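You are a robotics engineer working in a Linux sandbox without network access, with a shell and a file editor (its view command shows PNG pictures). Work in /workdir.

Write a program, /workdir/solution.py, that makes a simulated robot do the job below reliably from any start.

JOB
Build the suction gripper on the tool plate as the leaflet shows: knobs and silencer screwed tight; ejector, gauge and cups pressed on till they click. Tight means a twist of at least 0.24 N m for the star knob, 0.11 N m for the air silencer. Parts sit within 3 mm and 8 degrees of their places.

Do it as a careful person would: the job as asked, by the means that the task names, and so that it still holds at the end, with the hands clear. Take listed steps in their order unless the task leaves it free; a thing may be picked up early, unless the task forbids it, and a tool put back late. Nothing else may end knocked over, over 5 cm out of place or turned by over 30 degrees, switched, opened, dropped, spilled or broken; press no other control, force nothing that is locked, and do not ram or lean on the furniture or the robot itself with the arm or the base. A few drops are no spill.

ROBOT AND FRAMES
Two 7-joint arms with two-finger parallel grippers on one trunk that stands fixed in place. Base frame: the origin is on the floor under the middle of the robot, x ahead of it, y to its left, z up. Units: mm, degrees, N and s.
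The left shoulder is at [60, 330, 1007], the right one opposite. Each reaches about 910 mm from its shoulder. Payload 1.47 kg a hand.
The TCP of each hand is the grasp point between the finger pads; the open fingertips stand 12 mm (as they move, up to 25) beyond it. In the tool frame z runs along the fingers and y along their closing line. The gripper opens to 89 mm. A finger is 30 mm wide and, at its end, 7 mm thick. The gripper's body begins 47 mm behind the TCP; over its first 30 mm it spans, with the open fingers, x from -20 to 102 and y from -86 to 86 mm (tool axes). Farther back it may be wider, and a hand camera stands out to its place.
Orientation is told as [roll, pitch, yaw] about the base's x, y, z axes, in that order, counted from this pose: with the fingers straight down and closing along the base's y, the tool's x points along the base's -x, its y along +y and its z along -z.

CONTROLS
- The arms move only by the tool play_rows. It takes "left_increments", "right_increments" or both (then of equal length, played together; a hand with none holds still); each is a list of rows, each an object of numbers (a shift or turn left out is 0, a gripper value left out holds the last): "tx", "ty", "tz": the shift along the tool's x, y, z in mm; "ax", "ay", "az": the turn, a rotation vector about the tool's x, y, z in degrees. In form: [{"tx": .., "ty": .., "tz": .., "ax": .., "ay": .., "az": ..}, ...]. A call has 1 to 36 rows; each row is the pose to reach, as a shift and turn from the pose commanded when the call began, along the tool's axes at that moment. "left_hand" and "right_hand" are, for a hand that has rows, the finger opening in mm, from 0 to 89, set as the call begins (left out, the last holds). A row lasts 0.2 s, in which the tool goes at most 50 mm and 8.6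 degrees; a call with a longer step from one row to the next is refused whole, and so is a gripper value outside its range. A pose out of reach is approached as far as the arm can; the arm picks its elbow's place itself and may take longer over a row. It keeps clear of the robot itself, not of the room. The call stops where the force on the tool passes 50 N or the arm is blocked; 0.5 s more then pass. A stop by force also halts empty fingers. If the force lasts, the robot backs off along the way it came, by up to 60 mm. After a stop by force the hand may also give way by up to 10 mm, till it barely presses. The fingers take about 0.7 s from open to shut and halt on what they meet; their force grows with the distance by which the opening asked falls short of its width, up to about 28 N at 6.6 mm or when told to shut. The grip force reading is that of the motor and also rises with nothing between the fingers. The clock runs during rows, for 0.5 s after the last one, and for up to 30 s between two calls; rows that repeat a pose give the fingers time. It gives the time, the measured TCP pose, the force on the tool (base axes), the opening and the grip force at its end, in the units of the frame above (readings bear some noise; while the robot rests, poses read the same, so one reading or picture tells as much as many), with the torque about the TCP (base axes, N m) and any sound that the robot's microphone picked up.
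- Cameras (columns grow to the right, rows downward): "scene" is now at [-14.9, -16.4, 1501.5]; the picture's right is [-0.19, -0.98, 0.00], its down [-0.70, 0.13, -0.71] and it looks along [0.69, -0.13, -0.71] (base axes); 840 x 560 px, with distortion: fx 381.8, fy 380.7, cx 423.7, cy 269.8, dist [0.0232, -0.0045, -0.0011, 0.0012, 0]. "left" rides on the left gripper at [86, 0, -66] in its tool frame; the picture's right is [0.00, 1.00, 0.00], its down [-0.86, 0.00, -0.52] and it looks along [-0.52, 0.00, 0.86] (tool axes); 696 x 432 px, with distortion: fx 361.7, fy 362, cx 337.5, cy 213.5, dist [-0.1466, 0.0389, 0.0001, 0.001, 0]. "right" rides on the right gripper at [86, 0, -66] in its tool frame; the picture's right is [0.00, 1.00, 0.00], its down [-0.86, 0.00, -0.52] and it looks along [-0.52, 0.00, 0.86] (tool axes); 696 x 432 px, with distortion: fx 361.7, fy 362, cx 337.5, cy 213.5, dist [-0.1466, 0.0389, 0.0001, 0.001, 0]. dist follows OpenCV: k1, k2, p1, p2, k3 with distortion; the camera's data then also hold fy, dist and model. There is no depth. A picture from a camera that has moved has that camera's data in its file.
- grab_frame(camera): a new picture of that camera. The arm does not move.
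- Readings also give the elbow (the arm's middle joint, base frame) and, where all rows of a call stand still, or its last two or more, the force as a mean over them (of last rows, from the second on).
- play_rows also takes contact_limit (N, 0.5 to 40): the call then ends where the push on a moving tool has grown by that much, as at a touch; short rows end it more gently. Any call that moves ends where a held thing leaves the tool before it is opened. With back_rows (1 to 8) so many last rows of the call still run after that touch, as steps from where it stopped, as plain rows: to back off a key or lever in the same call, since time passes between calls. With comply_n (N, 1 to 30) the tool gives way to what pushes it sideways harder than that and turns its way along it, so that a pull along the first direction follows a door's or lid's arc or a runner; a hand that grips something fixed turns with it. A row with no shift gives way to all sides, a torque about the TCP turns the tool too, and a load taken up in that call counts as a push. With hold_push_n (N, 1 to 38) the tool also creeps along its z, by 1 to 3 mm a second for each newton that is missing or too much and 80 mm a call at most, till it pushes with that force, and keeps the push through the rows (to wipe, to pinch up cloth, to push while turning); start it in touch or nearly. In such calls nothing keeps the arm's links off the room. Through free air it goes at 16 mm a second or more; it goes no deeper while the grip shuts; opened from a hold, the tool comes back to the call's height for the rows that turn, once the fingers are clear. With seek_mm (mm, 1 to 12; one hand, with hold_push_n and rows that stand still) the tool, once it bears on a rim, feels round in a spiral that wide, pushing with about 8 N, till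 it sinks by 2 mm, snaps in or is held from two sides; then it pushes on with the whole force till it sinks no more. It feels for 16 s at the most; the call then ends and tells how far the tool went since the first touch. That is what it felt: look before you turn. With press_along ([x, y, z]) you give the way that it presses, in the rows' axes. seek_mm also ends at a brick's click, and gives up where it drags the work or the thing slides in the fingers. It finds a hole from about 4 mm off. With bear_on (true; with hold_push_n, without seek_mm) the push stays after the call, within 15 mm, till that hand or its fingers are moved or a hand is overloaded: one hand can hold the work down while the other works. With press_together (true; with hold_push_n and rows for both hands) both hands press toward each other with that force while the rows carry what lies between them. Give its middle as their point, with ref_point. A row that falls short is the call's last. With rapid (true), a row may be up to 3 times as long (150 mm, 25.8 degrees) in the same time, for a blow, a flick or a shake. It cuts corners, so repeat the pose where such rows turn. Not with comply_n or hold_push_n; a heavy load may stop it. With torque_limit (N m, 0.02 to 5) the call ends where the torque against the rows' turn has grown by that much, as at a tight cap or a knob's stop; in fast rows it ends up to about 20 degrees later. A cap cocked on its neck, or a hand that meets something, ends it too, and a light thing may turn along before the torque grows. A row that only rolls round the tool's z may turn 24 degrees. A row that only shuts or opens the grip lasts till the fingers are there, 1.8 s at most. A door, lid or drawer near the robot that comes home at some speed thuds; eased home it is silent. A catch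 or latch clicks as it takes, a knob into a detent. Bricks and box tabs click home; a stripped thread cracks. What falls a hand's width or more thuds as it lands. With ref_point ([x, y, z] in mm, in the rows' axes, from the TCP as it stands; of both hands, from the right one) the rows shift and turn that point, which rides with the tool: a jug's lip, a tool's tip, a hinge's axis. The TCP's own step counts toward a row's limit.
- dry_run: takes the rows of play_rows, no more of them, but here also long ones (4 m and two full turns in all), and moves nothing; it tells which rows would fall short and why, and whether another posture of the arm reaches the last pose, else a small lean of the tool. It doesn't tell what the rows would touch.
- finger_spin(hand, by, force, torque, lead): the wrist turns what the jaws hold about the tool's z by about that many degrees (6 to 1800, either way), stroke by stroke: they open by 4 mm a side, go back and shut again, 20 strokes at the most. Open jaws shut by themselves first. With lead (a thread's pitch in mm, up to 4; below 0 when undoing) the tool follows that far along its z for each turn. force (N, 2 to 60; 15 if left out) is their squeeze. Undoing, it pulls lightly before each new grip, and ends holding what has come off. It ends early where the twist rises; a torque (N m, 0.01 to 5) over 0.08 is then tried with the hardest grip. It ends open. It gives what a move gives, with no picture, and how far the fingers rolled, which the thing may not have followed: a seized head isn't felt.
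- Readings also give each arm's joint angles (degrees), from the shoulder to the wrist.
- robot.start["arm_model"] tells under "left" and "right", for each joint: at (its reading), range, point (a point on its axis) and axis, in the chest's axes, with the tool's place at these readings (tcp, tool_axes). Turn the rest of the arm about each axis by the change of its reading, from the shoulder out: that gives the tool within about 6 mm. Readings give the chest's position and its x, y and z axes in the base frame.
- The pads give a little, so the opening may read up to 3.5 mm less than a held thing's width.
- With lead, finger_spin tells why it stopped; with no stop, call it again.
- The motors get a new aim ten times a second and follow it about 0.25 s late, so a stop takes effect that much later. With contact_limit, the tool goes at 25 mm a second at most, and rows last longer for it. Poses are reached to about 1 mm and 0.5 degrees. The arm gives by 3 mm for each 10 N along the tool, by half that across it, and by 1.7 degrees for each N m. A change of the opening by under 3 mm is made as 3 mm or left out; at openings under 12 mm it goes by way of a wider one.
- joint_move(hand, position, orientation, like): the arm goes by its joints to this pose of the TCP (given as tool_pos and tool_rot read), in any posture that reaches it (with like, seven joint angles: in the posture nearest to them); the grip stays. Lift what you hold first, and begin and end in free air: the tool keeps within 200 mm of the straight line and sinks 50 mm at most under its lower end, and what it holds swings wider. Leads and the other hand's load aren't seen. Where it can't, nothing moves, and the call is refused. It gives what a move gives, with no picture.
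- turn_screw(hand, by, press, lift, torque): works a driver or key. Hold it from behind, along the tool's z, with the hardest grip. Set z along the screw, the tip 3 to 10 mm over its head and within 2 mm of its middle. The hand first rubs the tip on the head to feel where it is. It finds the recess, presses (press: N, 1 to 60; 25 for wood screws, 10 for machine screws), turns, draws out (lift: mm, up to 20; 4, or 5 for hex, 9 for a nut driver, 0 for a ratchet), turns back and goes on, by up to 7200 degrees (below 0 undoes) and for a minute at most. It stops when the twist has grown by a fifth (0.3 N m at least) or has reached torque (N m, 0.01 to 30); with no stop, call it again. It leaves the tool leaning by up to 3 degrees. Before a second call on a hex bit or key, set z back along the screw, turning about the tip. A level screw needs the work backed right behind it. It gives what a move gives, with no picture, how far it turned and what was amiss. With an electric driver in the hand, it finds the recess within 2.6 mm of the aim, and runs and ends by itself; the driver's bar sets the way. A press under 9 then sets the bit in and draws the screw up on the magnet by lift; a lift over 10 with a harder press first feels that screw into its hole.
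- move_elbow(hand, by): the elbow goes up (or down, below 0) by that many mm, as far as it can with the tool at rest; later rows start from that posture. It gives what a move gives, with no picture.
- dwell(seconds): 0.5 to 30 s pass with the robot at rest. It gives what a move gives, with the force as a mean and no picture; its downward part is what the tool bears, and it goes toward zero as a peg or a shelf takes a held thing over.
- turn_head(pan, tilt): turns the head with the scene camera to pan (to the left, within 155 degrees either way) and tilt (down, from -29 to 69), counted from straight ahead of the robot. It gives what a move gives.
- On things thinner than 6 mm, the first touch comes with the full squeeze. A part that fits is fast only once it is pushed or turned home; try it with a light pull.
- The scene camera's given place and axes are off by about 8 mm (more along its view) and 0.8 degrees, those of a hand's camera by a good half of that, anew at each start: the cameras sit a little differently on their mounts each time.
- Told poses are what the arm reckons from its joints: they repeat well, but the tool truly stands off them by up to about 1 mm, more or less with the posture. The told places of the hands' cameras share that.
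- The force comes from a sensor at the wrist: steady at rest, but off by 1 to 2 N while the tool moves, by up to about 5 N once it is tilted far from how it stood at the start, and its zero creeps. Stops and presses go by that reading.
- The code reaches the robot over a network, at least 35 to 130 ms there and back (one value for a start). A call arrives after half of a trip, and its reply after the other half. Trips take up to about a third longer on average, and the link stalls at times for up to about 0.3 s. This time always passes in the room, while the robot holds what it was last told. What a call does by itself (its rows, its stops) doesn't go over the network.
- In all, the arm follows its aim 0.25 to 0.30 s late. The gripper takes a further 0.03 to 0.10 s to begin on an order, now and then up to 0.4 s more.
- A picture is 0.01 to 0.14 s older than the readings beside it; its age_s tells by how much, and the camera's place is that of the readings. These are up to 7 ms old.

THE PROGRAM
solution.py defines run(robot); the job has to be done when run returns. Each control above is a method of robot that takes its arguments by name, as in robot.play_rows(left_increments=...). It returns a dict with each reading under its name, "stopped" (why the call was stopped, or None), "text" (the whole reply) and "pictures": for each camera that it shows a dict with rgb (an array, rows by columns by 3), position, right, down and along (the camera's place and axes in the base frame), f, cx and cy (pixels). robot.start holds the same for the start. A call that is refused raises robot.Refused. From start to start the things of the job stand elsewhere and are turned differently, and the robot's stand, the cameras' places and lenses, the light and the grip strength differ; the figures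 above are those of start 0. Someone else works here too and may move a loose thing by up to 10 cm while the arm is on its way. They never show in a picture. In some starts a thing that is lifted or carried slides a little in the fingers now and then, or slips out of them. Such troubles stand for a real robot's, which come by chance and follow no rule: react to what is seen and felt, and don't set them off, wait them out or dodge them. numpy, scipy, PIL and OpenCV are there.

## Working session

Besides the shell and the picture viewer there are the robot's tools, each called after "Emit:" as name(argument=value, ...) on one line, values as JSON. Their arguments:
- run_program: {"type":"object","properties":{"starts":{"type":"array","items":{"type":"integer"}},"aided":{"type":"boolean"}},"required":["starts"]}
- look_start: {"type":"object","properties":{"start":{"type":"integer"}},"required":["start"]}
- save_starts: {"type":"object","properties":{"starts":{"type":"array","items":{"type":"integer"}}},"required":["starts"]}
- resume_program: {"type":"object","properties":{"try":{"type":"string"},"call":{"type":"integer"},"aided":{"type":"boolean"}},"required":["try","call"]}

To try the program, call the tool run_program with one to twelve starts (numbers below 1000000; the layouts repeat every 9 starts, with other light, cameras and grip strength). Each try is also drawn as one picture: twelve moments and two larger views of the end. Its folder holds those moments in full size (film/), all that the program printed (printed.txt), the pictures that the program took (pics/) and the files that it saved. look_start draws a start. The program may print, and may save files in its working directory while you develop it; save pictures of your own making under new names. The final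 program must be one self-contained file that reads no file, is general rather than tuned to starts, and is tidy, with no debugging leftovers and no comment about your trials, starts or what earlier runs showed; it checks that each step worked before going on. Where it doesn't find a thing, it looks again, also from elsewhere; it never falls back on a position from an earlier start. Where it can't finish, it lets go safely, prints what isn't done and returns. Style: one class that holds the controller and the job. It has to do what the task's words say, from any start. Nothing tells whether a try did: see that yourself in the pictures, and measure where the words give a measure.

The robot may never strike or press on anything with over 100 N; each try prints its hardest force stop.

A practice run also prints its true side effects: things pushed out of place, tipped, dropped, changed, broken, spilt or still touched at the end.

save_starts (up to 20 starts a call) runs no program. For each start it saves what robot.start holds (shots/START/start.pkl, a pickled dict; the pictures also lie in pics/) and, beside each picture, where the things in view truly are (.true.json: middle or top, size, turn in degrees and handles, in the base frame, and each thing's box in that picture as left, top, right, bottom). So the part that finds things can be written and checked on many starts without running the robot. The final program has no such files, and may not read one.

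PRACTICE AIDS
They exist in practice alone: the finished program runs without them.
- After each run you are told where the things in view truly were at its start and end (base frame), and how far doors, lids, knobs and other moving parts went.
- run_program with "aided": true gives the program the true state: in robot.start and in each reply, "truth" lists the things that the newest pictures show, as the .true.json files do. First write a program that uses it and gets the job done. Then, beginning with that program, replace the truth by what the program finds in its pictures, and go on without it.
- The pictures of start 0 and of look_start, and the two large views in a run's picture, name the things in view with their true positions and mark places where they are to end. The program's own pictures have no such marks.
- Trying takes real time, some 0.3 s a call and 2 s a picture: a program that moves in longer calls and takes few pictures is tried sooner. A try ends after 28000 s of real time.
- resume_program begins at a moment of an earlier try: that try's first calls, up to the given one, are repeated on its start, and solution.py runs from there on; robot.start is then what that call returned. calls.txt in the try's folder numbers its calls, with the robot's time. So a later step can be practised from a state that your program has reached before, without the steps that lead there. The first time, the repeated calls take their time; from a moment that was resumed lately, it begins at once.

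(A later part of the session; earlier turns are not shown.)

```bash
cd /workdir; cat src/d_plan.py
```

```text
    # ---------------------------------------------------------------- planning

    @staticmethod
    def reaches(hand, tool):
        """Whether a tool pose lies well within the arm's reach."""
        axis = tool[1][:, 2]
        back = SHOULDER[hand] - (tool[0] - WRIST_BACK * axis)
        along = back @ axis
        return (-105 < SIDE[hand] * wrap(heading_of(tool)) < 60
                and np.hypot(np.linalg.norm(back - along * axis) - WRIST_OFFSET, along) < WRIST_REACH)

    def hand_for(self, point):
        return "left" if point[1] > self.plate[0][1] else "right"

    def within_reach(self, point):
        hand = self.hand_for(point)
        return self.reaches(hand, (point + 20 * UP, lean(bearing(point - SHOULDER[hand]), 60)))

    @staticmethod
    def awkwardness(hand, point, heading):
        return abs(wrap(heading - bearing(point - SHOULDER[hand]))) / 30

    @staticmethod
    def obstacles(things, near):
        """The points on some things round a place, and one far below it."""
        points = cloud(things)
        return np.vstack([points[np.linalg.norm(points[:, :2] - near[:2], axis=1) < 260], near - 500 * UP])

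    def headroom(self, tool, gap, points):
        """The least height of the TCP at which the hand and its load pass well over some points."""
        points = points[np.linalg.norm(points[:, :2] - tool[0][:2], axis=1) < 280]
        bodies = [(tool, low * (1, 0, 1) - high * (0, 1, 0), high) for low, high in hand_boxes(gap)]
        least = self.bench + 100
        if self.load:
            pose, shape = chain(tool, self.load.grip), SKELETONS[self.load.name]
            bodies.append((pose, shape.min(axis=0), shape.max(axis=0)))
            least = self.bench + 20 + tool[0][2] - bottom_of(self.load.name, pose)
        for (origin, axes), low, high in bodies:
            local, down = (points - origin) @ axes, -axes[2] + 1e-9
            first, second = (low - MARGIN - local) / down, (high + MARGIN - local) / down
            enter, leave = np.minimum(first, second).max(axis=1), np.maximum(first, second).min(axis=1)
            least = max(least, tool[0][2] + leave[enter < leave].max(initial=-np.inf))
        return least

    @staticmethod
    def clearance(tool, gap, points):
        """The least distance from the hand to some points."""
        local = ((points - tool[0]) @ tool[1]).astype(np.float32)
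        x, y, z = local[:, 0], np.abs(local[:, 1]), local[:, 2]
        return float(min(np.max([low[0] - x, x - high[0], low[1] - y, y - high[1], low[2] - z, z - high[2]], axis=0).min()
                         for low, high in hand_boxes(gap)))

    @staticmethod
    def part_clearance(name, pose, points):
        """The least distance from a part to some points."""
        local, size = (points - pose[0]) @ pose[1], SKELETONS[name].max(axis=0)
        aside = (np.linalg.norm(local[:, :2], axis=1) - PARTS[name].width / 2 if PARTS[name].round
                 else (np.abs(local[:, :2]) - size[:2]).max(axis=1))
        return float(np.max([aside, -local[:, 2], local[:, 2] - PARTS[name].height], axis=0).min())

    @staticmethod
    def grip_pose(name, pose, heading, tilt):
        """The tool pose that has a standing part just ahead of the fingers' lowest corner."""
        part = PARTS[name]
        rotation = lean(heading, tilt)
        corner = pose[0] + part.low * UP - turn(heading * UP) @ [2, 0, 0]
        return corner - rotation @ [-15, 0, fingertip(part.width)], rotation

    @staticmethod
    def hold(name, poses, rotation, stem, width):
        """The tool pose that has most of a stem between the pads and keeps the hand off the ground
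        in all poses of the part; None if there is none."""
        tip, points = fingertip(width), placed(poses[0], stem)
        middle = points.mean(axis=0)
        spots = box(range(-22, 23, 2), (0,), tip - np.arange(-10, 24, 1.5))
        inside = (points - middle) @ rotation + spots[:, None]
        depth = np.clip(np.minimum(15 - np.abs(inside[..., 0]), tip - inside[..., 2]), 0, 6).mean(axis=1)
        origins = middle - spots @ rotation.T
        corners = np.vstack([box(*(bounds * (1, 0, 1)).T) for bounds in hand_boxes(width)[[0, 4, 5]]])
        corners = placed(inverse(poses[0]), origins[:, None] + corners @ rotation.T)
        free = np.all([placed(pose, corners)[..., 2].min(axis=1) > bottom_of(name, pose) + 1.5 for pose in poses], axis=0)
        if not PARTS[name].round and width == FALLS[name].width:
            free &= corners[..., 2].min(axis=1) > FALLS[name].span[0]
        best = np.argmax(free * (depth - 0.01 * np.linalg.norm(spots - (tip - 12) * UP, axis=1)))
        return (origins[best], rotation) if free[best] and depth[best] > 0.9 else None

    @staticmethod
    def headings(name, pose):
        """The headings at which the fingers close across a part whose axis is plumb."""
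        if not PARTS[name].round:
            return wrap(yaw_of(pose) + np.array([0, 180]))
        return wrap(yaw_of(pose) + 90 + np.arange(14) * 180 / 7) if name == "knob" else np.arange(-180, 180, 10)

    def tilts_for(self, hand, name, place):
        """The tilts of a hand with which it can work a part at its place."""
        swings = (-STROKE / 2, STROKE / 2) if name in THREADS else (0,) if PARTS[name].round else ()
        outward = bearing(place[0] - SHOULDER[hand])
        return [tilt for tilt in PARTS[name].tilts
                if all(self.reaches(hand, self.grip_pose(name, shifted(place, 20 * UP), outward + swing, tilt))
                       for swing in swings)]

    def takings(self, hand, name, pose, place):
        """The ways to take a standing part so that it can be put on its place: (cost, tool, width, poses)."""
        tilts = self.tilts_for(hand, name, place)
        for heading in self.headings(name, pose):
            for tilt in tilts:
                there = self.grip_pose(name, place, heading + yaw_of(place) - yaw_of(pose), tilt)
                if name not in ("ejector", "gauge") or self.reaches(hand, there):
                    yield (abs(tilt - PARTS[name].tilts[0]) / 5, self.grip_pose(name, pose, heading, tilt),
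                           PARTS[name].width, [pose])

    def stems(self, name, pose):
        """The ways to close the fingers across a part's axis: (heading, points between the pads, width)."""
        plumb, fall = abs(pose[1][2, 2]) > 0.95, FALLS[name]
        headings = self.headings(name, pose) if plumb else wrap(yaw_of(pose) + np.array([-90, 90]))
        return [(heading, box((x,), (0,), np.linspace(*fall.span, 7)), fall.width)
                for x in fall.stems for heading in headings]

    def tippings(self, hand, name, pose):
        """The ways to turn a fallen part upright where it is, or from its head to its side."""
        middle, level = PARTS[name].height / 2 * UP, bottom_of(name, pose)
        for heading, stem, width in self.stems(name, pose):
            if not self.reaches(hand, (pose[0], lean(heading, -5))):
                continue
            axis = lean(heading, 0)[:, 1]
            needed = np.degrees(np.arctan2(np.cross(pose[1][:, 2], UP) @ axis, pose[1][2, 2]))
            for angle in (needed,) if abs(needed) < 135 else (90, -90):
                poses = [resting(name, turn(share * angle * axis) @ pose[1], middle, placed(pose, middle), level)
                         for share in np.linspace(0, 1, 7)]
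                for mean in (20, 30, 40):
                    tool = self.hold(name, poses, lean(heading, mean - angle / 2), stem, width)
                    if tool:
                        yield abs(mean - 25) / 5, tool, width, poses

    def liftings(self, hand, name, pose):
        """The ways to take a part in any position, only to put it down elsewhere."""
        part, tilts = PARTS[name], (0, 15, 30, 45, 60)
        across = box((0,), np.linspace(-0.3, 0.3, 7) * part.width, (part.height / 2,))
        if standing(pose) and not part.round:
            grips = [(heading, box((0,), (0,), np.linspace(2, part.height, 7)), part.width, tilts)
                     for heading in self.headings(name, pose)]
        else:
            grips = [grip + (tilts,) for grip in self.stems(name, pose) if name != "arm"]
        if abs(pose[1][2, 2]) < 0.1:
            grips += [(yaw_of(pose) + flip, across, part.height, tilts[:5 if part.round else 3]) for flip in (0, 180)]
        for heading, stem, width, choices in grips:
            for tilt in choices:
                if self.reaches(hand, (pose[0], lean(heading, tilt))):
                    tool = self.hold(name, [pose], lean(heading, tilt), stem, width)
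                    if tool:
                        yield abs(tilt - 30) / 15, tool, width, [pose]

    def roomiest(self, hand, name, options, points):
        """The best of some ways to take a part among some obstacles; None if the hand reaches none."""
        ranked, best = [], None
        for cost, tool, width, poses in options:
            tools = [chain(pose, chain(inverse(poses[0]), tool)) for pose in poses]
            if all(self.reaches(hand, shifted(each, rise * UP)) for each in tools for rise in (0, 70)):
                cost += self.awkwardness(hand, tool[0], heading_of(tool))
                ranked += [(cost, tools, width, poses, UP), (cost + 2, tools, width, poses, -tool[1][:, 2])]
        for cost, tools, width, poses, way in sorted(ranked, key=lambda option: option[0]):
            if best and best.merit >= ROOM - cost:
                break
            shifts = [15 * way, 35 * way, 60 * way, 60 * way + 30 * UP]
            stops = tools[::2] + [shifted(tools[0], shift) for shift in shifts]
            stops += [shifted(tools[-1], rise * UP) for rise in (25, 50) if poses[1:]]
            room = min([self.clearance(stop, width + PLAY, points) for stop in stops]
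                       + [self.part_clearance(name, pose, points) + 4
                          for pose in poses[2::2] or [shifted(poses[0], shift) for shift in shifts]])
            merit = min(room, ROOM) + 3 * min(room - 4, 0) - cost
            if best is None or merit > best.merit:
                best = SimpleNamespace(hand=hand, tool=tools[0], width=width, poses=poses, way=way, room=room,
                                       merit=merit)
        return best

    def plan_next(self, name, pose, place, things):
        """The best way to take a standing part for its place, or to tip a fallen one, among some things."""
        middle = middle_of(name, pose)
        hand = self.hand_for(middle)
        options = self.takings(hand, name, pose, place) if standing(pose) else self.tippings(hand, name, pose)
        plan = self.roomiest(hand, name, options, self.obstacles(things, middle))
        if plan:
            plan.purpose = "take" if standing(pose) else "tip"
        return plan

    def plan_shift(self, thing):
        """The best way to take a part in order to put it down in a better place."""
        middle = middle_of(thing.name, thing.pose)
        hand = self.hand_for(middle)
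        plan = self.roomiest(hand, thing.name, self.liftings(hand, thing.name, thing.pose),
                             self.obstacles(self.assembly() + self.stock(but=thing), middle))
        if plan:
            plan.purpose, plan.merit = "shift", plan.merit - 12
        return plan

    def plan(self, thing, place):
        """What is best done next with a part that is wanted at a place; None if nothing can be."""
        plan = self.plan_next(thing.name, thing.pose, place, self.assembly() + self.stock(but=thing))
        plans = [plan] if plan and plan.room >= 4 else [plan, self.plan_shift(thing)]
        return max((plan for plan in plans if plan and plan.room > -6), key=lambda plan: plan.merit, default=None)

    def plan_clearing(self, thing, plan, place, spots):
        """The pose on one of some spots to which a part is best shifted; None if there is none."""
        name, middle = thing.name, middle_of(thing.name, thing.pose)
        things = self.assembly(STEPS[:3] + self.fitted[3:]) + self.stock(but=thing)
        points, best = cloud(things), SimpleNamespace(merit=-np.inf, pose=None)

        def openness(spot):
            return (min(np.linalg.norm(points[:, :2] - spot[:2], axis=1).min(), 100)
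                    - 0.1 * np.linalg.norm((spot - middle)[:2]) - 0.2 * (spot[0] - SHOULDER[self.hand][0]))

        for spot in sorted(spots, key=openness, reverse=True)[:16]:
            near = self.obstacles(things, spot)
            for heading in SIDE[self.hand] * np.array([0, -30, 30, -60, 55, -90]):
                rotation = turn((heading - heading_of(plan.tool)) * UP) @ thing.pose[1]
                pose = resting(name, rotation, PARTS[name].height / 2 * UP, spot, self.bench)
                tool = chain(pose, chain(inverse(thing.pose), plan.tool))
                if not self.reaches(self.hand, tool) or self.part_clearance(name, pose, near) < 8 or min(
                        self.clearance(shifted(tool, rise * UP), plan.width + PLAY, near) for rise in (0, 30, 60)) < 5:
                    continue
                following = self.plan_next(name, pose, place, things)
                merit = following.merit if following else -50
                if merit > best.merit:
                    best = SimpleNamespace(merit=merit, pose=pose)
                if merit > ROOM - 4:
                    return pose
        return best.pose

    def plan_place(self, place):
        """The pose in which the held part is best put on its place; None if the hand can't."""
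        name, grip, hand = self.load.name, self.load.grip, self.hand
        offset = yaw_of(chain(self.here, grip)) - heading_of(self.here)
        if name in THREADS:
            yaws = [self.first_heading(place) + offset]
        elif name in ("ejector", "gauge", "arm"):
            yaws = [yaw_of(place)] + [yaw_of(place) + 180] * (name == "arm")
        else:
            yaws = np.arange(-180, 180, 10) + offset
        points, options = self.obstacles(self.assembly() + self.stock(), place[0]), []
        for yaw in yaws:
            tool = chain(upright(place[0], yaw), inverse(grip))
            if self.reaches(hand, shifted(tool, 5 * (SHOULDER[hand] - tool[0]) / WRIST_REACH)):
                room = min(self.clearance(shifted(tool, rise * UP), PARTS[name].width + PLAY, points)
                           for rise in (0, 20, 40))
                options.append((min(room, ROOM) - self.awkwardness(hand, place[0], yaw - offset), yaw))
        return upright(place[0], max(options)[1]) if options else None

    def first_heading(self, place):
        """The heading at which the working hand begins a screwing stroke."""
        return bearing(place[0] - SHOULDER[self.hand]) + STROKE / 2
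```

```bash
cd /workdir; cat src/e_job.py
```

```text
    # ---------------------------------------------------------------- finding

    def find_plate(self):
        """Looks for the tool plate, then views it from several sides to measure it and the camera."""
        side = SIDE[self.hand]
        for x, y in ((650, 110), (650, -40), (520, 110), (650, 260), (760, 160), (520, -40)):
            self.go((np.array([x, y * side, 990.0]), lean(-20 * side, 31)), rest=2)
            view = self.look()
            first = self.spot_plate(view)
            if first:
                break
        else:
            raise Trouble("the tool plate was not found")
        sightings = [(view, first)]
        for offset, heading, tilt in (((-70, 0, 95), 0, 35), ((-10, 20, 115), -80, 45), ((-90, 0, 115), -25, 15),
                                      ((-40, 0, 115), -25, 50), ((-40, 50, 140), -40, 35)):
            pose = first.pose[0] + np.multiply(offset, (1, side, 1)), lean(heading * side, tilt)
            if len(sightings) < 5 and self.reaches(self.hand, pose):
                self.go(pose, rest=2)
                view = self.look()
                fit = self.spot_plate(view)
                sightings += [(view, fit)] * bool(fit)
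        if len(sightings) < 3 or self.calibrate(sightings) > 1:
            raise Trouble("the tool plate could not be measured")

    def notice(self, view):
        """Brings the list of loose parts up to date with a picture; returns those that it shows."""
        shown = []
        for name in {name for name, *_ in STEPS[len(self.fitted):]}:
            for pose in self.spot(view, name):
                known = [thing for thing in self.loose if thing.name == name and apart(thing.pose, pose) < 12]
                thing = known[0] if known else SimpleNamespace(name=name, sightings=0, failures=0)
                thing.pose, thing.sightings = pose, thing.sightings + 1
                self.loose += [thing] * (not known)
                shown.append(thing)
        for thing in [thing for thing in self.loose if not any(thing is other for other in shown)]:
            if not self.in_frame(view, thing.pose[0] + PARTS[thing.name].height * UP):
                continue
            others = self.built() + [(other.name, other.pose) for other in shown]
            fit = self.fit_loose(view, thing.name, thing.pose, others)
            if fit.seen >= 15 and fit.support > 0.65:
                thing.pose = fit.pose
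                shown.append(thing)
            elif fit.seen >= 15 and fit.support < 0.45:
                self.forget(thing)
        return shown

    def forget(self, thing):
        self.loose = [other for other in self.loose if other is not thing]

    def survey(self, spots):
        """Looks over the bench from some spots, given as (ahead, outward) of the plate."""
        for ahead, outward in spots:
            pose = self.plate[0] + (ahead, outward * SIDE[self.hand], 200), lean(0, 33)
            if self.reaches(self.hand, pose):
                self.travel(pose, 89)
                self.notice(self.look())

    def measure(self, view, place):
        """Where a place on the plate truly is, as a picture shows the plate, ejector and arms round it."""
        things = [("plate", self.plate)] + self.built()
        model = [(placed(chain(inverse(place), pose), points), paint, role) for name, pose in things
                 if name not in PARTS or not PARTS[name].round for points, paint, role in MODELS[name]]
        others = [(name, pose) for name, pose in things[1:] if PARTS[name].round]
        if self.load:
            others.append((self.load.name, chain(view.tool, self.load.grip)))
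        fit = self.fit(view, model, place, (1.5, 1.5, 1, 0, 0, 0.5), others, reach=3)
        trusted = fit.seen >= 40 and fit.support > 0.6 and apart(fit.pose, place) < 1.5
        return at_height(fit.pose, place[0][2]) if trusted else place

    # ---------------------------------------------------------------- taking and bringing

    def fetch(self, name, place):
        """Finds a part of one kind and picks it up."""
        searches = [(hand, spots) for spots in (NEAR_SPOTS, WIDE_SPOTS) for hand in sorted(SIDE, key=self.hand.__ne__)]
        for _ in range(16):
            plans = [self.plan_grip(thing, place) for thing in self.loose if thing.name == name]
            plans = [plan for plan in plans if plan and plan.thing.failures < 3]
            if plans:
                plan = max(plans, key=lambda plan: plan.merit + 5 * (plan.thing.sightings > 1) - 10 * plan.thing.failures)
                if self.pick_up(plan, place):
                    return
                plan.thing.failures += 1
            elif searches:
                hand, spots = searches.pop(0)
                self.use(hand)
                self.survey(spots)
        raise Trouble(f"no {name} was found that could be picked up")

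    def pick_up(self, plan, place):
        """Approaches a part, looking again on the way, and takes it; tells whether that worked."""
        thing, part = plan.thing, PARTS[plan.thing.name]
        self.use(plan.hand)
        above = shifted(plan.tool, 60 * plan.way - 20 * turn(heading_of(plan.tool) * UP)[:, 0])
        self.travel(at_height(above, max(above[0][2] + 25, self.safe_height(above[0], above[0]))), 89)
        self.notice(self.look())
        plan = self.plan_grip(thing, place)
        if not any(thing is other for other in self.loose) or not plan or plan.hand != self.hand:
            return False
        above = shifted(plan.tool, 60 * plan.way)
        self.travel(at_height(above, max(above[0][2], self.safe_height(above[0], above[0]))), part.width + PLAY)
        self.go(above)
        self.settle(shifted(plan.tool, 45 * plan.way))
        expected = thing.pose
        shown = self.notice(self.look())
        if not any(thing is other for other in shown) or apart(thing.pose, expected) > 4:
            self.go(above)
            return False
        turned = 0 if part.round else wrap(yaw_of(thing.pose) - yaw_of(expected), 180)
        self.go(shifted(about(self.here, expected[0], turned), thing.pose[0] - expected[0]))
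        start = self.here
        if self.feel(-45 * plan.way, limit=6, step=6):
            self.go(start, above)
            return False
        self.set_gap(0)
        if not part.width - SQUASH.get(part.name, 0) - 3.5 < self.gap() < part.width + 2.5:
            self.set_gap(part.width + PLAY)
            self.go(start, above)
            return False
        grip = chain(inverse(self.tool()), thing.pose)
        grip[0][1] = 0
        self.load = SimpleNamespace(name=part.name, grip=grip, gap=self.gap(), home=thing.pose)
        self.forget(thing)
        self.check_load(self.look())
        self.go(above)
        return True

    def check_load(self, view):
        """Measures how the part lies in the fingers."""
        load = self.load
        if self.gap() < load.gap - 4:
            self.load = None
            raise Trouble(f"the {load.name} slipped out of the fingers")
        pose = chain(view.tool, load.grip)
        squared = (pose[0], turn((heading_of(view.tool) - yaw_of(pose)) * UP) @ pose[1]) if load.name == "cup" else pose
        slack = (2, 2, 0, 0, 0, 3 if load.name == "knob" else 0 if PARTS[load.name].round else 1)
        fit = self.fit(view, MODELS["squeezed cup" if load.name == "cup" else load.name], squared, slack, reach=5)
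        if fit.support > 0.6:
            load.grip = chain(inverse(view.tool), chain(fit.pose, chain(inverse(squared), pose)))
        return fit

    def bring(self, place):
        """Carries the held part to just over its place; returns that place as seen from there."""
        part = PARTS[self.load.name]
        over = (part.rim - part.seat + 4) * UP
        place = self.plan_place(place)
        if place is None:
            raise Trouble(f"the {part.name} can't be brought to its place")
        self.travel(shifted(chain(place, inverse(self.load.grip)), over + 14 * UP))
        view = self.look()
        self.check_load(view)
        place = self.measure(view, place)
        self.settle(shifted(chain(place, inverse(self.load.grip)), over))
        return place

    def let_go(self, name):
        self.set_gap(min(max(self.gap(), PARTS[name].width) + PLAY, 89))
        self.load = None
        self.go(at_height(self.here, max(self.safe_height(self.here[0], self.here[0]), self.here[0][2] + 40)))

    def set_down(self):
        """Stands the held part on the bench again."""
        load = self.load
        tool = chain(load.home, inverse(load.grip))
        self.travel(shifted(tool, 10 * UP))
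        self.feel(-14 * UP)
        self.let_go(load.name)
        self.loose.append(SimpleNamespace(name=load.name, pose=load.home, sightings=2, failures=0))

    # ---------------------------------------------------------------- joining

    def rise(self, place, grips=None):
        """How high the load stands over its place."""
        grips = grips or {self.hand: self.load.grip}
        return float(np.mean([chain(self.tool(hand), grip)[0][2] for hand, grip in grips.items()]) - place[0][2])

    def engage(self, name, place, grips):
        """Lowers the load till it touches, trying again a little aside where it has landed on a rim."""
        part = PARTS[name]
        rims = [(part.rim, [(offset, 0) for offset in SEARCH])]
        rims += [(PIN_TOP, [(0 * UP, angle) for angle in (0.8, -0.8, 1.6, -1.6, 2.5, -2.5)])] * (name == "arm")
        for rim, tries in rims:
            engaged = rim - part.seat - min(2.0, 0.55 * (rim - part.entry))
            starts = {hand: shifted(self.aim[hand], (rim - part.seat + 4 - self.rise(place, grips)) * UP)
                      for hand in grips}
            for offset, angle in tries:
                if self.rise(place, grips) < engaged:
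                    break
                poses = {hand: shifted(about(start, place[0], angle), offset) for hand, start in starts.items()}
                if offset.any() or angle:
                    self.play({hand: [at_height(self.aim[hand], pose[0][2]), pose, pose] for hand, pose in poses.items()})
                self.play({hand: self.line(self.aim[hand], shifted(pose, (part.seat - rim - 7) * UP), 3)
                           for hand, pose in poses.items()}, contact_limit=8)
            if self.rise(place, grips) >= engaged:
                raise Trouble(f"the {name} did not find its way in")

    def push(self, force, zero):
        """One step toward pushing straight down with a force, and with none sideways."""
        error = self.force() - zero - force * UP
        self.go(shifted(self.here, np.clip(error * (0.15, 0.15, 0.7), -4, 4)), rest=2)
        return self.force()[2] - zero[2]

    def relax(self, zero):
        for _ in range(10):
            if np.linalg.norm(self.force() - zero) < 2.5:
                break
            self.push(0, zero)

    def slide_home(self, place, zero):
        for _ in range(6):
            if self.rise(place) < 1.8:
                return
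            self.push(4, zero)
            self.feel(-(self.rise(place) + 3) * UP)
        raise Trouble(f"the {self.load.name} did not slide home")

    def press_home(self, place, zero):
        force = 5.0
        for _ in range(20):
            if self.clicked or force > 30:
                break
            force = self.push(force + 5, zero)
        self.relax(zero)
        if not self.clicked or self.rise(place) > 3:
            raise Trouble(f"the {self.load.name} did not click home")

    def screw_home(self, place):
        """Turns the held part on its stud, stroke by stroke, till it is tight."""
        name, thread = self.load.name, THREADS[self.load.name]
        tilt = self.tilts_for(self.hand, name, place)[0]
        place = at_height(chain(self.tool(), self.load.grip), place[0][2])
        axis, start = place[0], self.grip_pose(name, place, self.first_heading(place), tilt)

        def arc(pose, first, last):
            return [about(pose, axis, angle) for angle in np.linspace(first, last, 11)[1:]]

        self.go(shifted(self.here, -3 * UP))
        self.play({self.hand: arc(self.here, 0, -STROKE)})
        self.load, slow, firm = None, 0, 0
        for stroke in range(1, thread.strokes + 15):
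            angle = wrap(heading_of(self.here) - heading_of(start))
            back = self.line(self.here, about(start, axis, angle)) + arc(start, angle, 0)
            self.play({self.hand: [self.here] * 2 + back}, PARTS[name].width + 10)
            zero = self.twist(axis)
            self.set_gap(0)
            if self.gap() < PARTS[name].width - 4:
                raise Trouble(f"the {name} is no longer on its stud")
            if not slow:
                if self.play({self.hand: arc(start, 0, -STROKE)}, torque_limit=thread.snug):
                    slow, firm = 2, 0
                continue
            slow -= 1
            for angle in np.arange(thread.step, STROKE, thread.step):
                self.go(about(start, axis, -angle))
                firm += self.twist(axis) - zero >= thread.firm
                if firm >= 4:
                    if stroke < 0.7 * thread.strokes:
                        raise Trouble(f"the {name} jammed before it was home")
                    return
        raise Trouble(f"the {name} did not come tight")

    def put_on(self, name, spot):
        """Fetches a part and fixes it at a spot on the plate."""
        if self.load is None:
            self.fetch(name, chain(self.plate, spot))
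        place = self.bring(chain(self.plate, spot))
        zero, self.clicked = self.force(), False
        self.engage(name, place, {self.hand: self.load.grip})
        if name in THREADS:
            self.screw_home(place)
        elif PARTS[name].entry > PARTS[name].seat:
            self.press_home(place, zero)
        else:
            self.slide_home(place, zero)
        self.let_go(name)

    def pass_over(self, start, goal):
        """Takes the arm by its rods with both hands and moves it from one set of pins to the other."""
        grips = {}
        for hand, side in SIDE.items():
            self.hand = hand
            arm = chain(self.plate, start)
            rods = [chain(arm, upright([x, 0, 30])) for x in (-ROD_X, ROD_X)]
            rod = max(rods, key=lambda pose: side * pose[0][1])
            rotation = lean(-25 * side, 30)
            offset = -turn(-25 * side * UP) @ [4, 0, 0] - rotation @ [-15, 0, fingertip(8)]
            self.travel((rod[0] + offset + 55 * UP, rotation), 30)
            self.settle((self.measure(self.look(), rod)[0] + offset, rotation))
            grips[hand] = chain(inverse(self.tool()), arm)
        self.play({hand: [self.aim[hand]] * 2 for hand in SIDE}, 0)
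        try:
            for shift in (45 * UP, self.plate[1] @ (goal[0] - start[0]), -15 * UP):
                ends = {hand: shifted(self.aim[hand], shift) for hand in SIDE}
                if (min(self.gap(hand) for hand in SIDE) < 4 or
                        self.play({hand: self.line(self.aim[hand], end, 12) + [end] * 2 for hand, end in ends.items()})):
                    raise Trouble("the arm was not held by both hands")
            self.engage("arm", chain(self.plate, goal), grips)
        finally:
            self.play({hand: [self.aim[hand]] * 2 for hand in SIDE}, 30)
            self.play({hand: self.line(self.aim[hand], shifted(self.aim[hand], 90 * UP)) for hand in SIDE})

    # ---------------------------------------------------------------- the job

    def do_step(self, name, spot):
        """One step of the leaflet.  An arm whose pins are too far for one hand goes by way of the others."""
        if name == "arm" and not self.reaches("left", self.grip_pose(name, chain(self.plate, spot), -90, 25)):
            halfway = (spot[0] * (-1, 1, 1), spot[1])
            self.put_on(name, halfway)
            self.fitted.append((name, halfway))
            try:
                self.pass_over(halfway, spot)
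            finally:
                self.fitted.pop()
        else:
            self.put_on(name, spot)
        self.fitted.append((name, spot))

    def prepare(self):
        self.take_posture()
        for hand in ("right", "left"):
            self.use(hand) if self.plates else setattr(self, "hand", hand)
            self.find_plate()
            self.survey(NEAR_SPOTS)

    def build(self):
        while len(self.fitted) < len(STEPS):
            name, x, y, yaw = STEPS[len(self.fitted)]
            for attempt in range(4):
                try:
                    self.do_step(name, upright([x, y, PARTS[name].seat], yaw))
                    break
                except Trouble as trouble:
                    print(f"Trouble: {trouble}")
                    if self.load and self.gap() > self.load.gap - 4:
                        self.set_down()
                    else:
                        self.let_go(name)
            else:
                raise Trouble("gave up")
        self.park()
```

```bash
cd /workdir; for f in dev/mk.sh dev/res.sh dev/resume.py dev/x_log.py dev/full.py dev/off.py dev/x7.py dev/x8.py dev/v.py dev/m2.py dev/t8.py; do echo "=== $f"; cat $f; done; ls runs | tail -40
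```

```text
=== dev/mk.sh
cd /workdir; cat src/[a-y]_*.py dev/x_log.py dev/$1.py > solution.py; python3 -m pyflakes solution.py 2>/dev/null | head
=== dev/res.sh
# usage: res.sh RUN step  -> builds a solution that resumes there; prints the call number
cd /workdir
cat > dev/resume.py <<F
def run(robot):
    j=X(robot,('$1',$2))
    try:
        j.build(); j.log('DONE real %.0f'%(time.time()-j.t0))
    except Exception: traceback.print_exc(file=__import__('sys').stdout)
    finally: j.save()
F
sh dev/mk.sh resume; grep -E "^ *$2 .*== cp" runs/$1/printed.txt
=== dev/resume.py
def run(robot):
    j=X(robot,('020_start0',5))
    try:
        j.build(); j.log('DONE real %.0f'%(time.time()-j.t0))
    except Exception: traceback.print_exc(file=__import__('sys').stdout)
    finally: j.save()
=== dev/x_log.py

import pickle,os,time,traceback,builtins
def print(*a,**k):
    builtins.print(*a,**k)
    with open('log.txt','a') as f: builtins.print(*a,file=f)
np.set_printoptions(precision=1,suppress=True,linewidth=200)
class Proxy:
    def __init__(s,r): s.r=r; s.n=0; s.start=r.start; s.Refused=r.Refused; s.last={}
    def __getattr__(s,k):
        f=getattr(s.r,k)
        def g(**kw):
            s.n+=1; s.last=f(**kw); return s.last
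        return g
def fp(p): return '(%.1f %.1f %.1f y%.0f t%.0f)'%(*p[0],yaw_of(p),tilt_of(p))
class X(GripperBuilder):
    shots=[]; VERB=1
    def __init__(self,robot,resume=None):
        super().__init__(Proxy(robot)); self.t0=time.time()
        if resume:
            d=pickle.load(open('/workdir/runs/'+resume[0]+'/cp.pkl','rb'))[resume[1]]; d=pickle.loads(d); self.robot.n=d.pop('n'); self.__dict__.update(d); self.t0=time.time()
    CP={}
    def log(self,*a):
        line=' '.join(str(x) for x in ('%4d %5.0f'%(self.robot.n,self.state['t']),)+a)
        with open('log.txt','a') as f: f.write(line+'\n')
    def cp(self,tag):
        d={k:v for k,v in self.__dict__.items() if k not in('robot',)}; d['n']=self.robot.n
        d['state']={k:v for k,v in self.state.items() if k!='pictures'}
        self.CP[self.robot.n]=pickle.dumps(d); self.log('== cp',tag,'real %.0f'%(time.time()-self.t0))
    def truth(self,name=None):
        T=self.robot.last.get('truth') or []
        if isinstance(T,dict): T=T.get('things',T)
        return [t for t in T if name is None or name in t['name']]
    def look(self):
        v=super().look(); shot=self.robot.last['pictures'][self.hand]
        rec={k:x for k,x in shot.items() if k!='rgb'}
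        import copy,sys
        rec.update(jpg=cv2.imencode('.jpg',shot['rgb'][:,:,::-1],[1,95,cv2.IMWRITE_JPEG_SAMPLING_FACTOR,cv2.IMWRITE_JPEG_SAMPLING_FACTOR_444])[1],cam=self.hand,tool=v.tool,gap=v.gap,mount=dict(self.mount),n=self.robot.n,plates=dict(self.plates),load=copy.deepcopy(self.load),fitted=list(self.fitted),loose=copy.deepcopy(self.loose),truth=self.truth(),by=sys._getframe(1).f_code.co_name)
        v.idx=len(self.shots); self.shots.append(rec); return v
    def save(self):
        pickle.dump(self.shots,open('shots.pkl','wb')); pickle.dump(self.CP,open('cp.pkl','wb'))
    def play(self,paths,gap=None,**o):
        r=super().play(paths,gap,**o)
        extra=[x[:140] for x in self.state['text'].split('\n') if not x.startswith(('t:','left_','right_','chest','head','left joints','right joints')) and 'as much as was asked' not in x and 'torque grew' not in x and x.strip() and 'truth' not in x[:8]]
        if extra: self.log('   !',extra)
        if self.VERB>1 or (o.get('contact_limit') and (r or getattr(self,'place',None) is not None)):
            p=getattr(self,'place',None); L=self.load
            if L and p is not None:
                q=chain(self.tool(),L.grip); self.log('     touch' if r else '     free',q[0]-p[0],'F',self.force(),'gap',self.gap())
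            else: self.log('     touch' if r else '     free',[self.tool(h)[0] for h in paths],[self.state[h+'_ft_force'] for h in paths])
        return r
    def calibrate(self,s):
        r=super().calibrate(s); self.log('cal',self.hand,len(s),'%.2f'%r,fp(self.plate)); return r
    def notice(self,view):
        old={id(t):(t,t.pose) for t in self.loose}; r=super().notice(view); new={id(t):t for t in self.loose}
        ch=['+%s%s'%(t.name,t.pose[0][:2].round().astype(int)) for k,t in new.items() if k not in old]+['-%s%s'%(t.name,p[0][:2].round().astype(int)) for k,(t,p) in old.items() if k not in new]
        if ch: self.log('  notice #%d'%view.idx,*ch)
        return r
    def pick_up(self,plan,place):
        self.place=None; self.log('  pick',plan.thing.name,fp(plan.thing.pose),'hd %.0f tilt %.0f room %.1f'%(wrap(heading_of(plan.tool)),180-tilt_of(plan.tool),plan.room),'slant'*int(plan.way[2]<.99))
        r=super().pick_up(plan,place)
        if not r: self.log('  PICK FAILED',self.state['stopped'],self.gap())
        return r
    def check_load(self,view):
        L=self.load; g=chain(view.tool,L.grip); r=super().check_load(view); q=chain(view.tool,L.grip)
        T=[t for t in self.truth(L.name) if np.linalg.norm(np.array(t['centre'][:2])-q[0][:2])<25]
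        tr=''.join(' true %s tilt %s'%(np.array(t['centre'])-q[0],t['tilt']) for t in T)
        self.log('   load #%d'%view.idx,q[0]-g[0],'sup %.2f/%d gap %.1f'%(r.support,r.seen,self.gap()),tr); return r
    def measure(self,view,place):
        r=super().measure(view,place); self.log('   measure #%d'%view.idx,r[0]-place[0],'%.1f'%wrap(yaw_of(r)-yaw_of(place)),'FAILED'*(r is place),'hd %.0f'%wrap(heading_of(view.tool))); self.place=r; return r
    def press_home(self,place,zero):
        self.fs=[]
        try: return super().press_home(place,zero)
        finally: self.log('   press',' '.join(self.fs),'rise %.1f'%self.rise(place))
    def push(self,force,zero):
        r=super().push(force,zero)
        if force and hasattr(self,'fs'): self.fs.append('%.0f/%.1f'%(r,self.rise(self.place)))
        return r
    def twist(self,p):
        r=super().twist(p); self.tw.append('%.2f'%r); return r
    def screw_home(self,place):
        self.tw=[]
        try: return super().screw_home(place)
        finally: self.log('   screw',len(self.tw),' '.join(self.tw))
    def do_step(self,name,spot):
        self.cp(len(self.fitted)); self.log('STEP',len(self.fitted),name,spot[0]); return super().do_step(name,spot)
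=== dev/full.py
def run(robot):
    j=X(robot)
    try:
        j.prepare(); j.build(); j.log('DONE real %.0f'%(time.time()-j.t0))
    except Exception: traceback.print_exc(file=__import__('sys').stdout)
    finally: j.save()
=== dev/off.py
import sys,pickle,json,glob,time,copy; sys.path.insert(0,'/workdir/dev')
from mont import mont
exec(''.join(open(f).read() for f in sorted(glob.glob('/workdir/src/[a-y]_*.py'))))
np.set_printoptions(precision=2,suppress=True,linewidth=170)
def shots(run): return pickle.load(open('/workdir/runs/'+run+'/shots.pkl','rb'))
def at(s):
    j=GripperBuilder.__new__(GripperBuilder); j.mount=s['mount']; j.plates=s['plates']; j.hand=s['cam']; j.load=copy.deepcopy(s['load']); j.loose=copy.deepcopy(s['loose']); j.fitted=list(s['fitted']); j.aim={s['cam']:s['tool']}
    j.state={s['cam']+'_finger_gap':s['gap']}
    rgb=cv2.imdecode(s['jpg'],1)[:,:,::-1]
    v=j.make_view(s['cam'],dict(s,rgb=rgb),s['tool'],s['gap']); v.rgb=rgb
    return j,v
def canvas(v,sc=2): return cv2.resize((255*np.clip(v.image/1.7,0,1)**0.7).astype(np.uint8),None,fx=sc,fy=sc,interpolation=cv2.INTER_CUBIC)
def dots(im,px,sc,col,r=0):
    for a in px:
        x,y=((a+.5)*sc-.5).round().astype(int)
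        if 0<=x<im.shape[1] and 0<=y<im.shape[0]: cv2.circle(im,(int(x),int(y)),r,col,-1)
def proj(j,v,P): return j.pixels(v,j.flatten(j.camera(v),np.atleast_2d(P)))
def draw(j,v,items,sc=2,im=None):
    im=canvas(v,sc) if im is None else im
    for model,pose in items:
        for sp,a,n,p in j.outline(v,model,pose): dots(im,a,sc,(255,0,255),1 if sc>2 else 0)
    return im
=== dev/x7.py
def run(robot):
    j=X(robot)
    try:
        j.prepare()
        rng=np.random.default_rng(int(abs(robot.start['left_tool_pos'][0])*10))
        order=['knob','knob','gauge','silencer','ejector','arm','cup','cup','cup','bush','bush','spring','spring']
        for name in order:
            try:
                spot=[s for s in STEPS if s[0]==name][-1]
                place=chain(j.plate,upright([spot[1],spot[2],PARTS[name].seat],spot[3]))
                if not any(t.name==name for t in j.loose): continue
                j.fetch(name,place)
                home=j.load.home[0]
                h=rng.choice([55,110])
                j.go(shifted(j.here,(h-(j.here[0][2]-chain(j.load.home,inverse(j.load.grip))[0][2]))*UP))
                # drift toward a free spot and open on the way
                pts=j.scenery(); side=SIDE[j.hand]
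                c=[np.array([x,y*side,0.]) for x in range(580,760,20) for y in range(150,420,20)]
                d=[min(np.linalg.norm(pts[:,:2]-p[:2],axis=1).min(),90)-0.1*np.linalg.norm(p[:2]-home[:2]) for p in c]
                p=c[int(np.argmax(d))]
                if name=='arm': p=home
                j.go(shifted(j.here,np.r_[p[:2]-home[:2],0]))
                way=turn(rng.uniform(0,360)*UP)@[1,0,0]
                g=j.gap(); j.load=None
                j.play({j.hand:j.line(j.here,shifted(j.here,way*40),20)},min(89,PARTS[name].width+10))
                j.log('DROP',name,'h',h,'at',p[:2])
                j.travel((np.r_[p[:2],j.bench+230]-[10,0,0],lean(0,33)),89)
                v=j.look(); 
                T=sorted([t for t in j.truth(name) if 'arm' not in t['name'] or name=='arm'],key=lambda t:np.linalg.norm(np.array(t['centre'][:2])-p[:2]))
                T=[t for t in T if not any(o.name==name and np.linalg.norm(o.pose[0][:2]-t['centre'][:2])<6 for o in j.loose)]
                if T: j.log('   LANDED #%d'%v.idx,name,'h',h,'off',np.array(T[0]['centre'][:2])-p[:2],'z',T[0]['centre'][2],'tilt',T[0]['tilt']); p=np.array(T[0]['centre'])
                else: j.log('   LANDED? #%d'%v.idx,name)
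                j.notice(v)
                pose=(np.r_[p[:2],j.bench+120]-[15,0,0],lean(0,33))
                if j.reaches(j.hand,pose) and j.safe_height(pose[0],pose[0])<pose[0][2]+25:
                    j.travel(pose); j.look()
                    j.go(shifted(pose,60*UP))
            except Trouble as t:
                print('Trouble',t); j.let_go(name)
        for hand in SIDE:
            j.use(hand); j.survey(NEAR_SPOTS)
    except Exception: traceback.print_exc(file=__import__('sys').stdout)
    finally: j.save()
=== dev/x8.py
def rub(j,place,r,yaw,depth):
    c=shifted(j.here,-depth*UP)
    path=[c]+[shifted(about(c,place[0],yaw*np.sin(a/2)),r*np.array([np.cos(a),np.sin(a),0])) for a in np.linspace(0,4*np.pi,21)]+[c,c]
    j.play({j.hand:path})
def run(robot):
    j=X(robot)
    try:
        j.prepare()
        for name,spot,offs in (('arm',upright([-70,0,0],-90),[(0,0),(.6,0),(-.6,0),(0,.6),(0,-.6)]),('knob',upright([-70,0,16],-90),[(0,0),(1.2,0),(-1.2,0),(0,1.2),(2.2,0),(-2.2,0),(0,-2.2)])):
            j.fetch(name,chain(j.plate,spot)); place=j.bring(chain(j.plate,spot)); top=j.here; zero=j.force()
            def st(tag):
                q=chain(j.tool(),j.load.grip); j.log('   ',tag,q[0]-place[0],'F',j.force()-zero,'gap',j.gap(),j.state['stopped'] and j.state['stopped'][:90])
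            for method in ('rub','seek'):
                for o in offs:
                    j.log('TRIAL',name,method,o)
                    j.go(shifted(top,np.r_[o,0]))
                    j.play({j.hand:j.line(j.here,shifted(j.here,-(PARTS[name].rim-PARTS[name].seat+6)*UP),3)},contact_limit=6)
                    if j.rise(place)<2 and name=='arm': j.go(top); continue
                    if method=='rub':
                        rub(j,place,1.0,0.7*(name=='arm'),5); st('rub1')
                        if name=='knob' and j.rise(place)>8.8: rub(j,place,2.0,0,0); st('rub2')
                    else:
                        t=j.state['t']
                        j.play({j.hand:[j.here]*3},hold_push_n=8,seek_mm=3,press_along=(j.here[1].T@-UP).tolist()); st('seek %.1fs'%(j.state['t']-t))
                        j.aim[j.hand]=j.tool()
                    j.go(at_height(j.here,top[0][2])); j.go(top)
                    if o==offs[-1]: j.check_load(j.look())
            if name=='arm':
                j.go(top); j.feel(-32*UP,6); rub(j,place,1.0,0.7,5); j.feel(-14*UP,6); st('final'); j.let_go(name); j.fitted.append((name,spot))
    except Exception: traceback.print_exc(file=__import__('sys').stdout)
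    finally: j.save()
=== dev/v.py
"""python3 dev/v.py RUN 'idx list' cols scale [crop]"""
import sys,pickle,cv2,numpy as np; sys.path.insert(0,'/workdir/dev')
from mont import mont
S=pickle.load(open('/workdir/runs/'+sys.argv[1]+'/shots.pkl','rb'))
ims=[]
for i in eval(sys.argv[2]):
    im=cv2.imdecode(S[i]['jpg'],1)[:,:,::-1].copy()
    if len(sys.argv)>5: im=im[170:432,190:490].copy()
    im=(255*(im/255.)**0.75).astype(np.uint8)
    cv2.putText(im,str(i),(3,16),0,0.55,(255,0,255),2); ims.append(im)
mont(ims,'/workdir/pics/m.png',int(sys.argv[3]),float(sys.argv[4]))
=== dev/m2.py
"""python3 dev/m2.py '[(run,idx),...]' cols scale [x0 y0 x1 y1]"""
import sys,pickle,cv2,numpy as np; sys.path.insert(0,'/workdir/dev')
from mont import mont
C={}; ims=[]
for r,i in eval(sys.argv[1]):
    if r not in C: C[r]=pickle.load(open('/workdir/runs/'+r+'/shots.pkl','rb'))
    im=cv2.imdecode(C[r][i]['jpg'],1)[:,:,::-1].copy()
    if len(sys.argv)>4: a=list(map(int,sys.argv[4:8])); im=im[a[1]:a[3],a[0]:a[2]].copy()
    im=(255*(im/255.)**0.75).astype(np.uint8)
    cv2.putText(im,'%s %d'%(r[-1],i),(3,16),0,0.55,(255,0,255),2); ims.append(im)
mont(ims,'/workdir/pics/m.png',int(sys.argv[2]),float(sys.argv[3]))
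=== dev/t8.py
from off import *
ims=[]
for r in (5,6,7,8):
    S=shots('023_start%d'%r); seen=set()
    best={}
    for i,s in enumerate(S):
        if s['by']!='run': continue
        j,v=at(s)
        for t in s['truth']:
            if t['tilt']>20 and t['centre'][2]>700:
                c=np.array(t['centre']); p=proj(j,v,c)[0]; d=np.linalg.norm(j.camera(v)[0]-c)
                key=(t['name'],t['tilt']//30,tuple((c//8).astype(int)))
                if 60<p[0]<636 and 60<p[1]<372 and not j.blind(v)[int(p[1])-15:int(p[1])+15,int(p[0])-20:int(p[0])+20].any() and d<best.get(key,(330,))[0]:
                    h=int(36*362/d); x,y=p.astype(int)
                    im=cv2.resize(cv2.getRectSubPix(canvas(v,1),(2*h,2*h),(float(x),float(y))),(220,220),interpolation=cv2.INTER_CUBIC)
                    cv2.putText(im,'%d/%d t%d'%(r,i,t['tilt']),(3,16),0,0.55,(255,0,255),2)
                    best[key]=(d,im)
    ims+=[(k[0],k[1],b[1]) for k,b in best.items()]
ims.sort(key=lambda a:a[:2]); print(len(ims))
mont([a[2] for a in ims][:40],'/workdir/pics/m.png',8,1.0)
002_start0
003_start1
004_start0
005_start0
005_start5
005_start7
005_start8
006_start0
007_start0
008_start0
009_start0
010_start0
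011_start0
012_start0
013_start0
014_start0
015_start0
016_start0
017_start0
018_start0
019_start0
020_start0
021_start0
022_start1
022_start2
022_start3
022_start4
023_start5
023_start6
023_start7
023_start8
024_start4
024_start5
```

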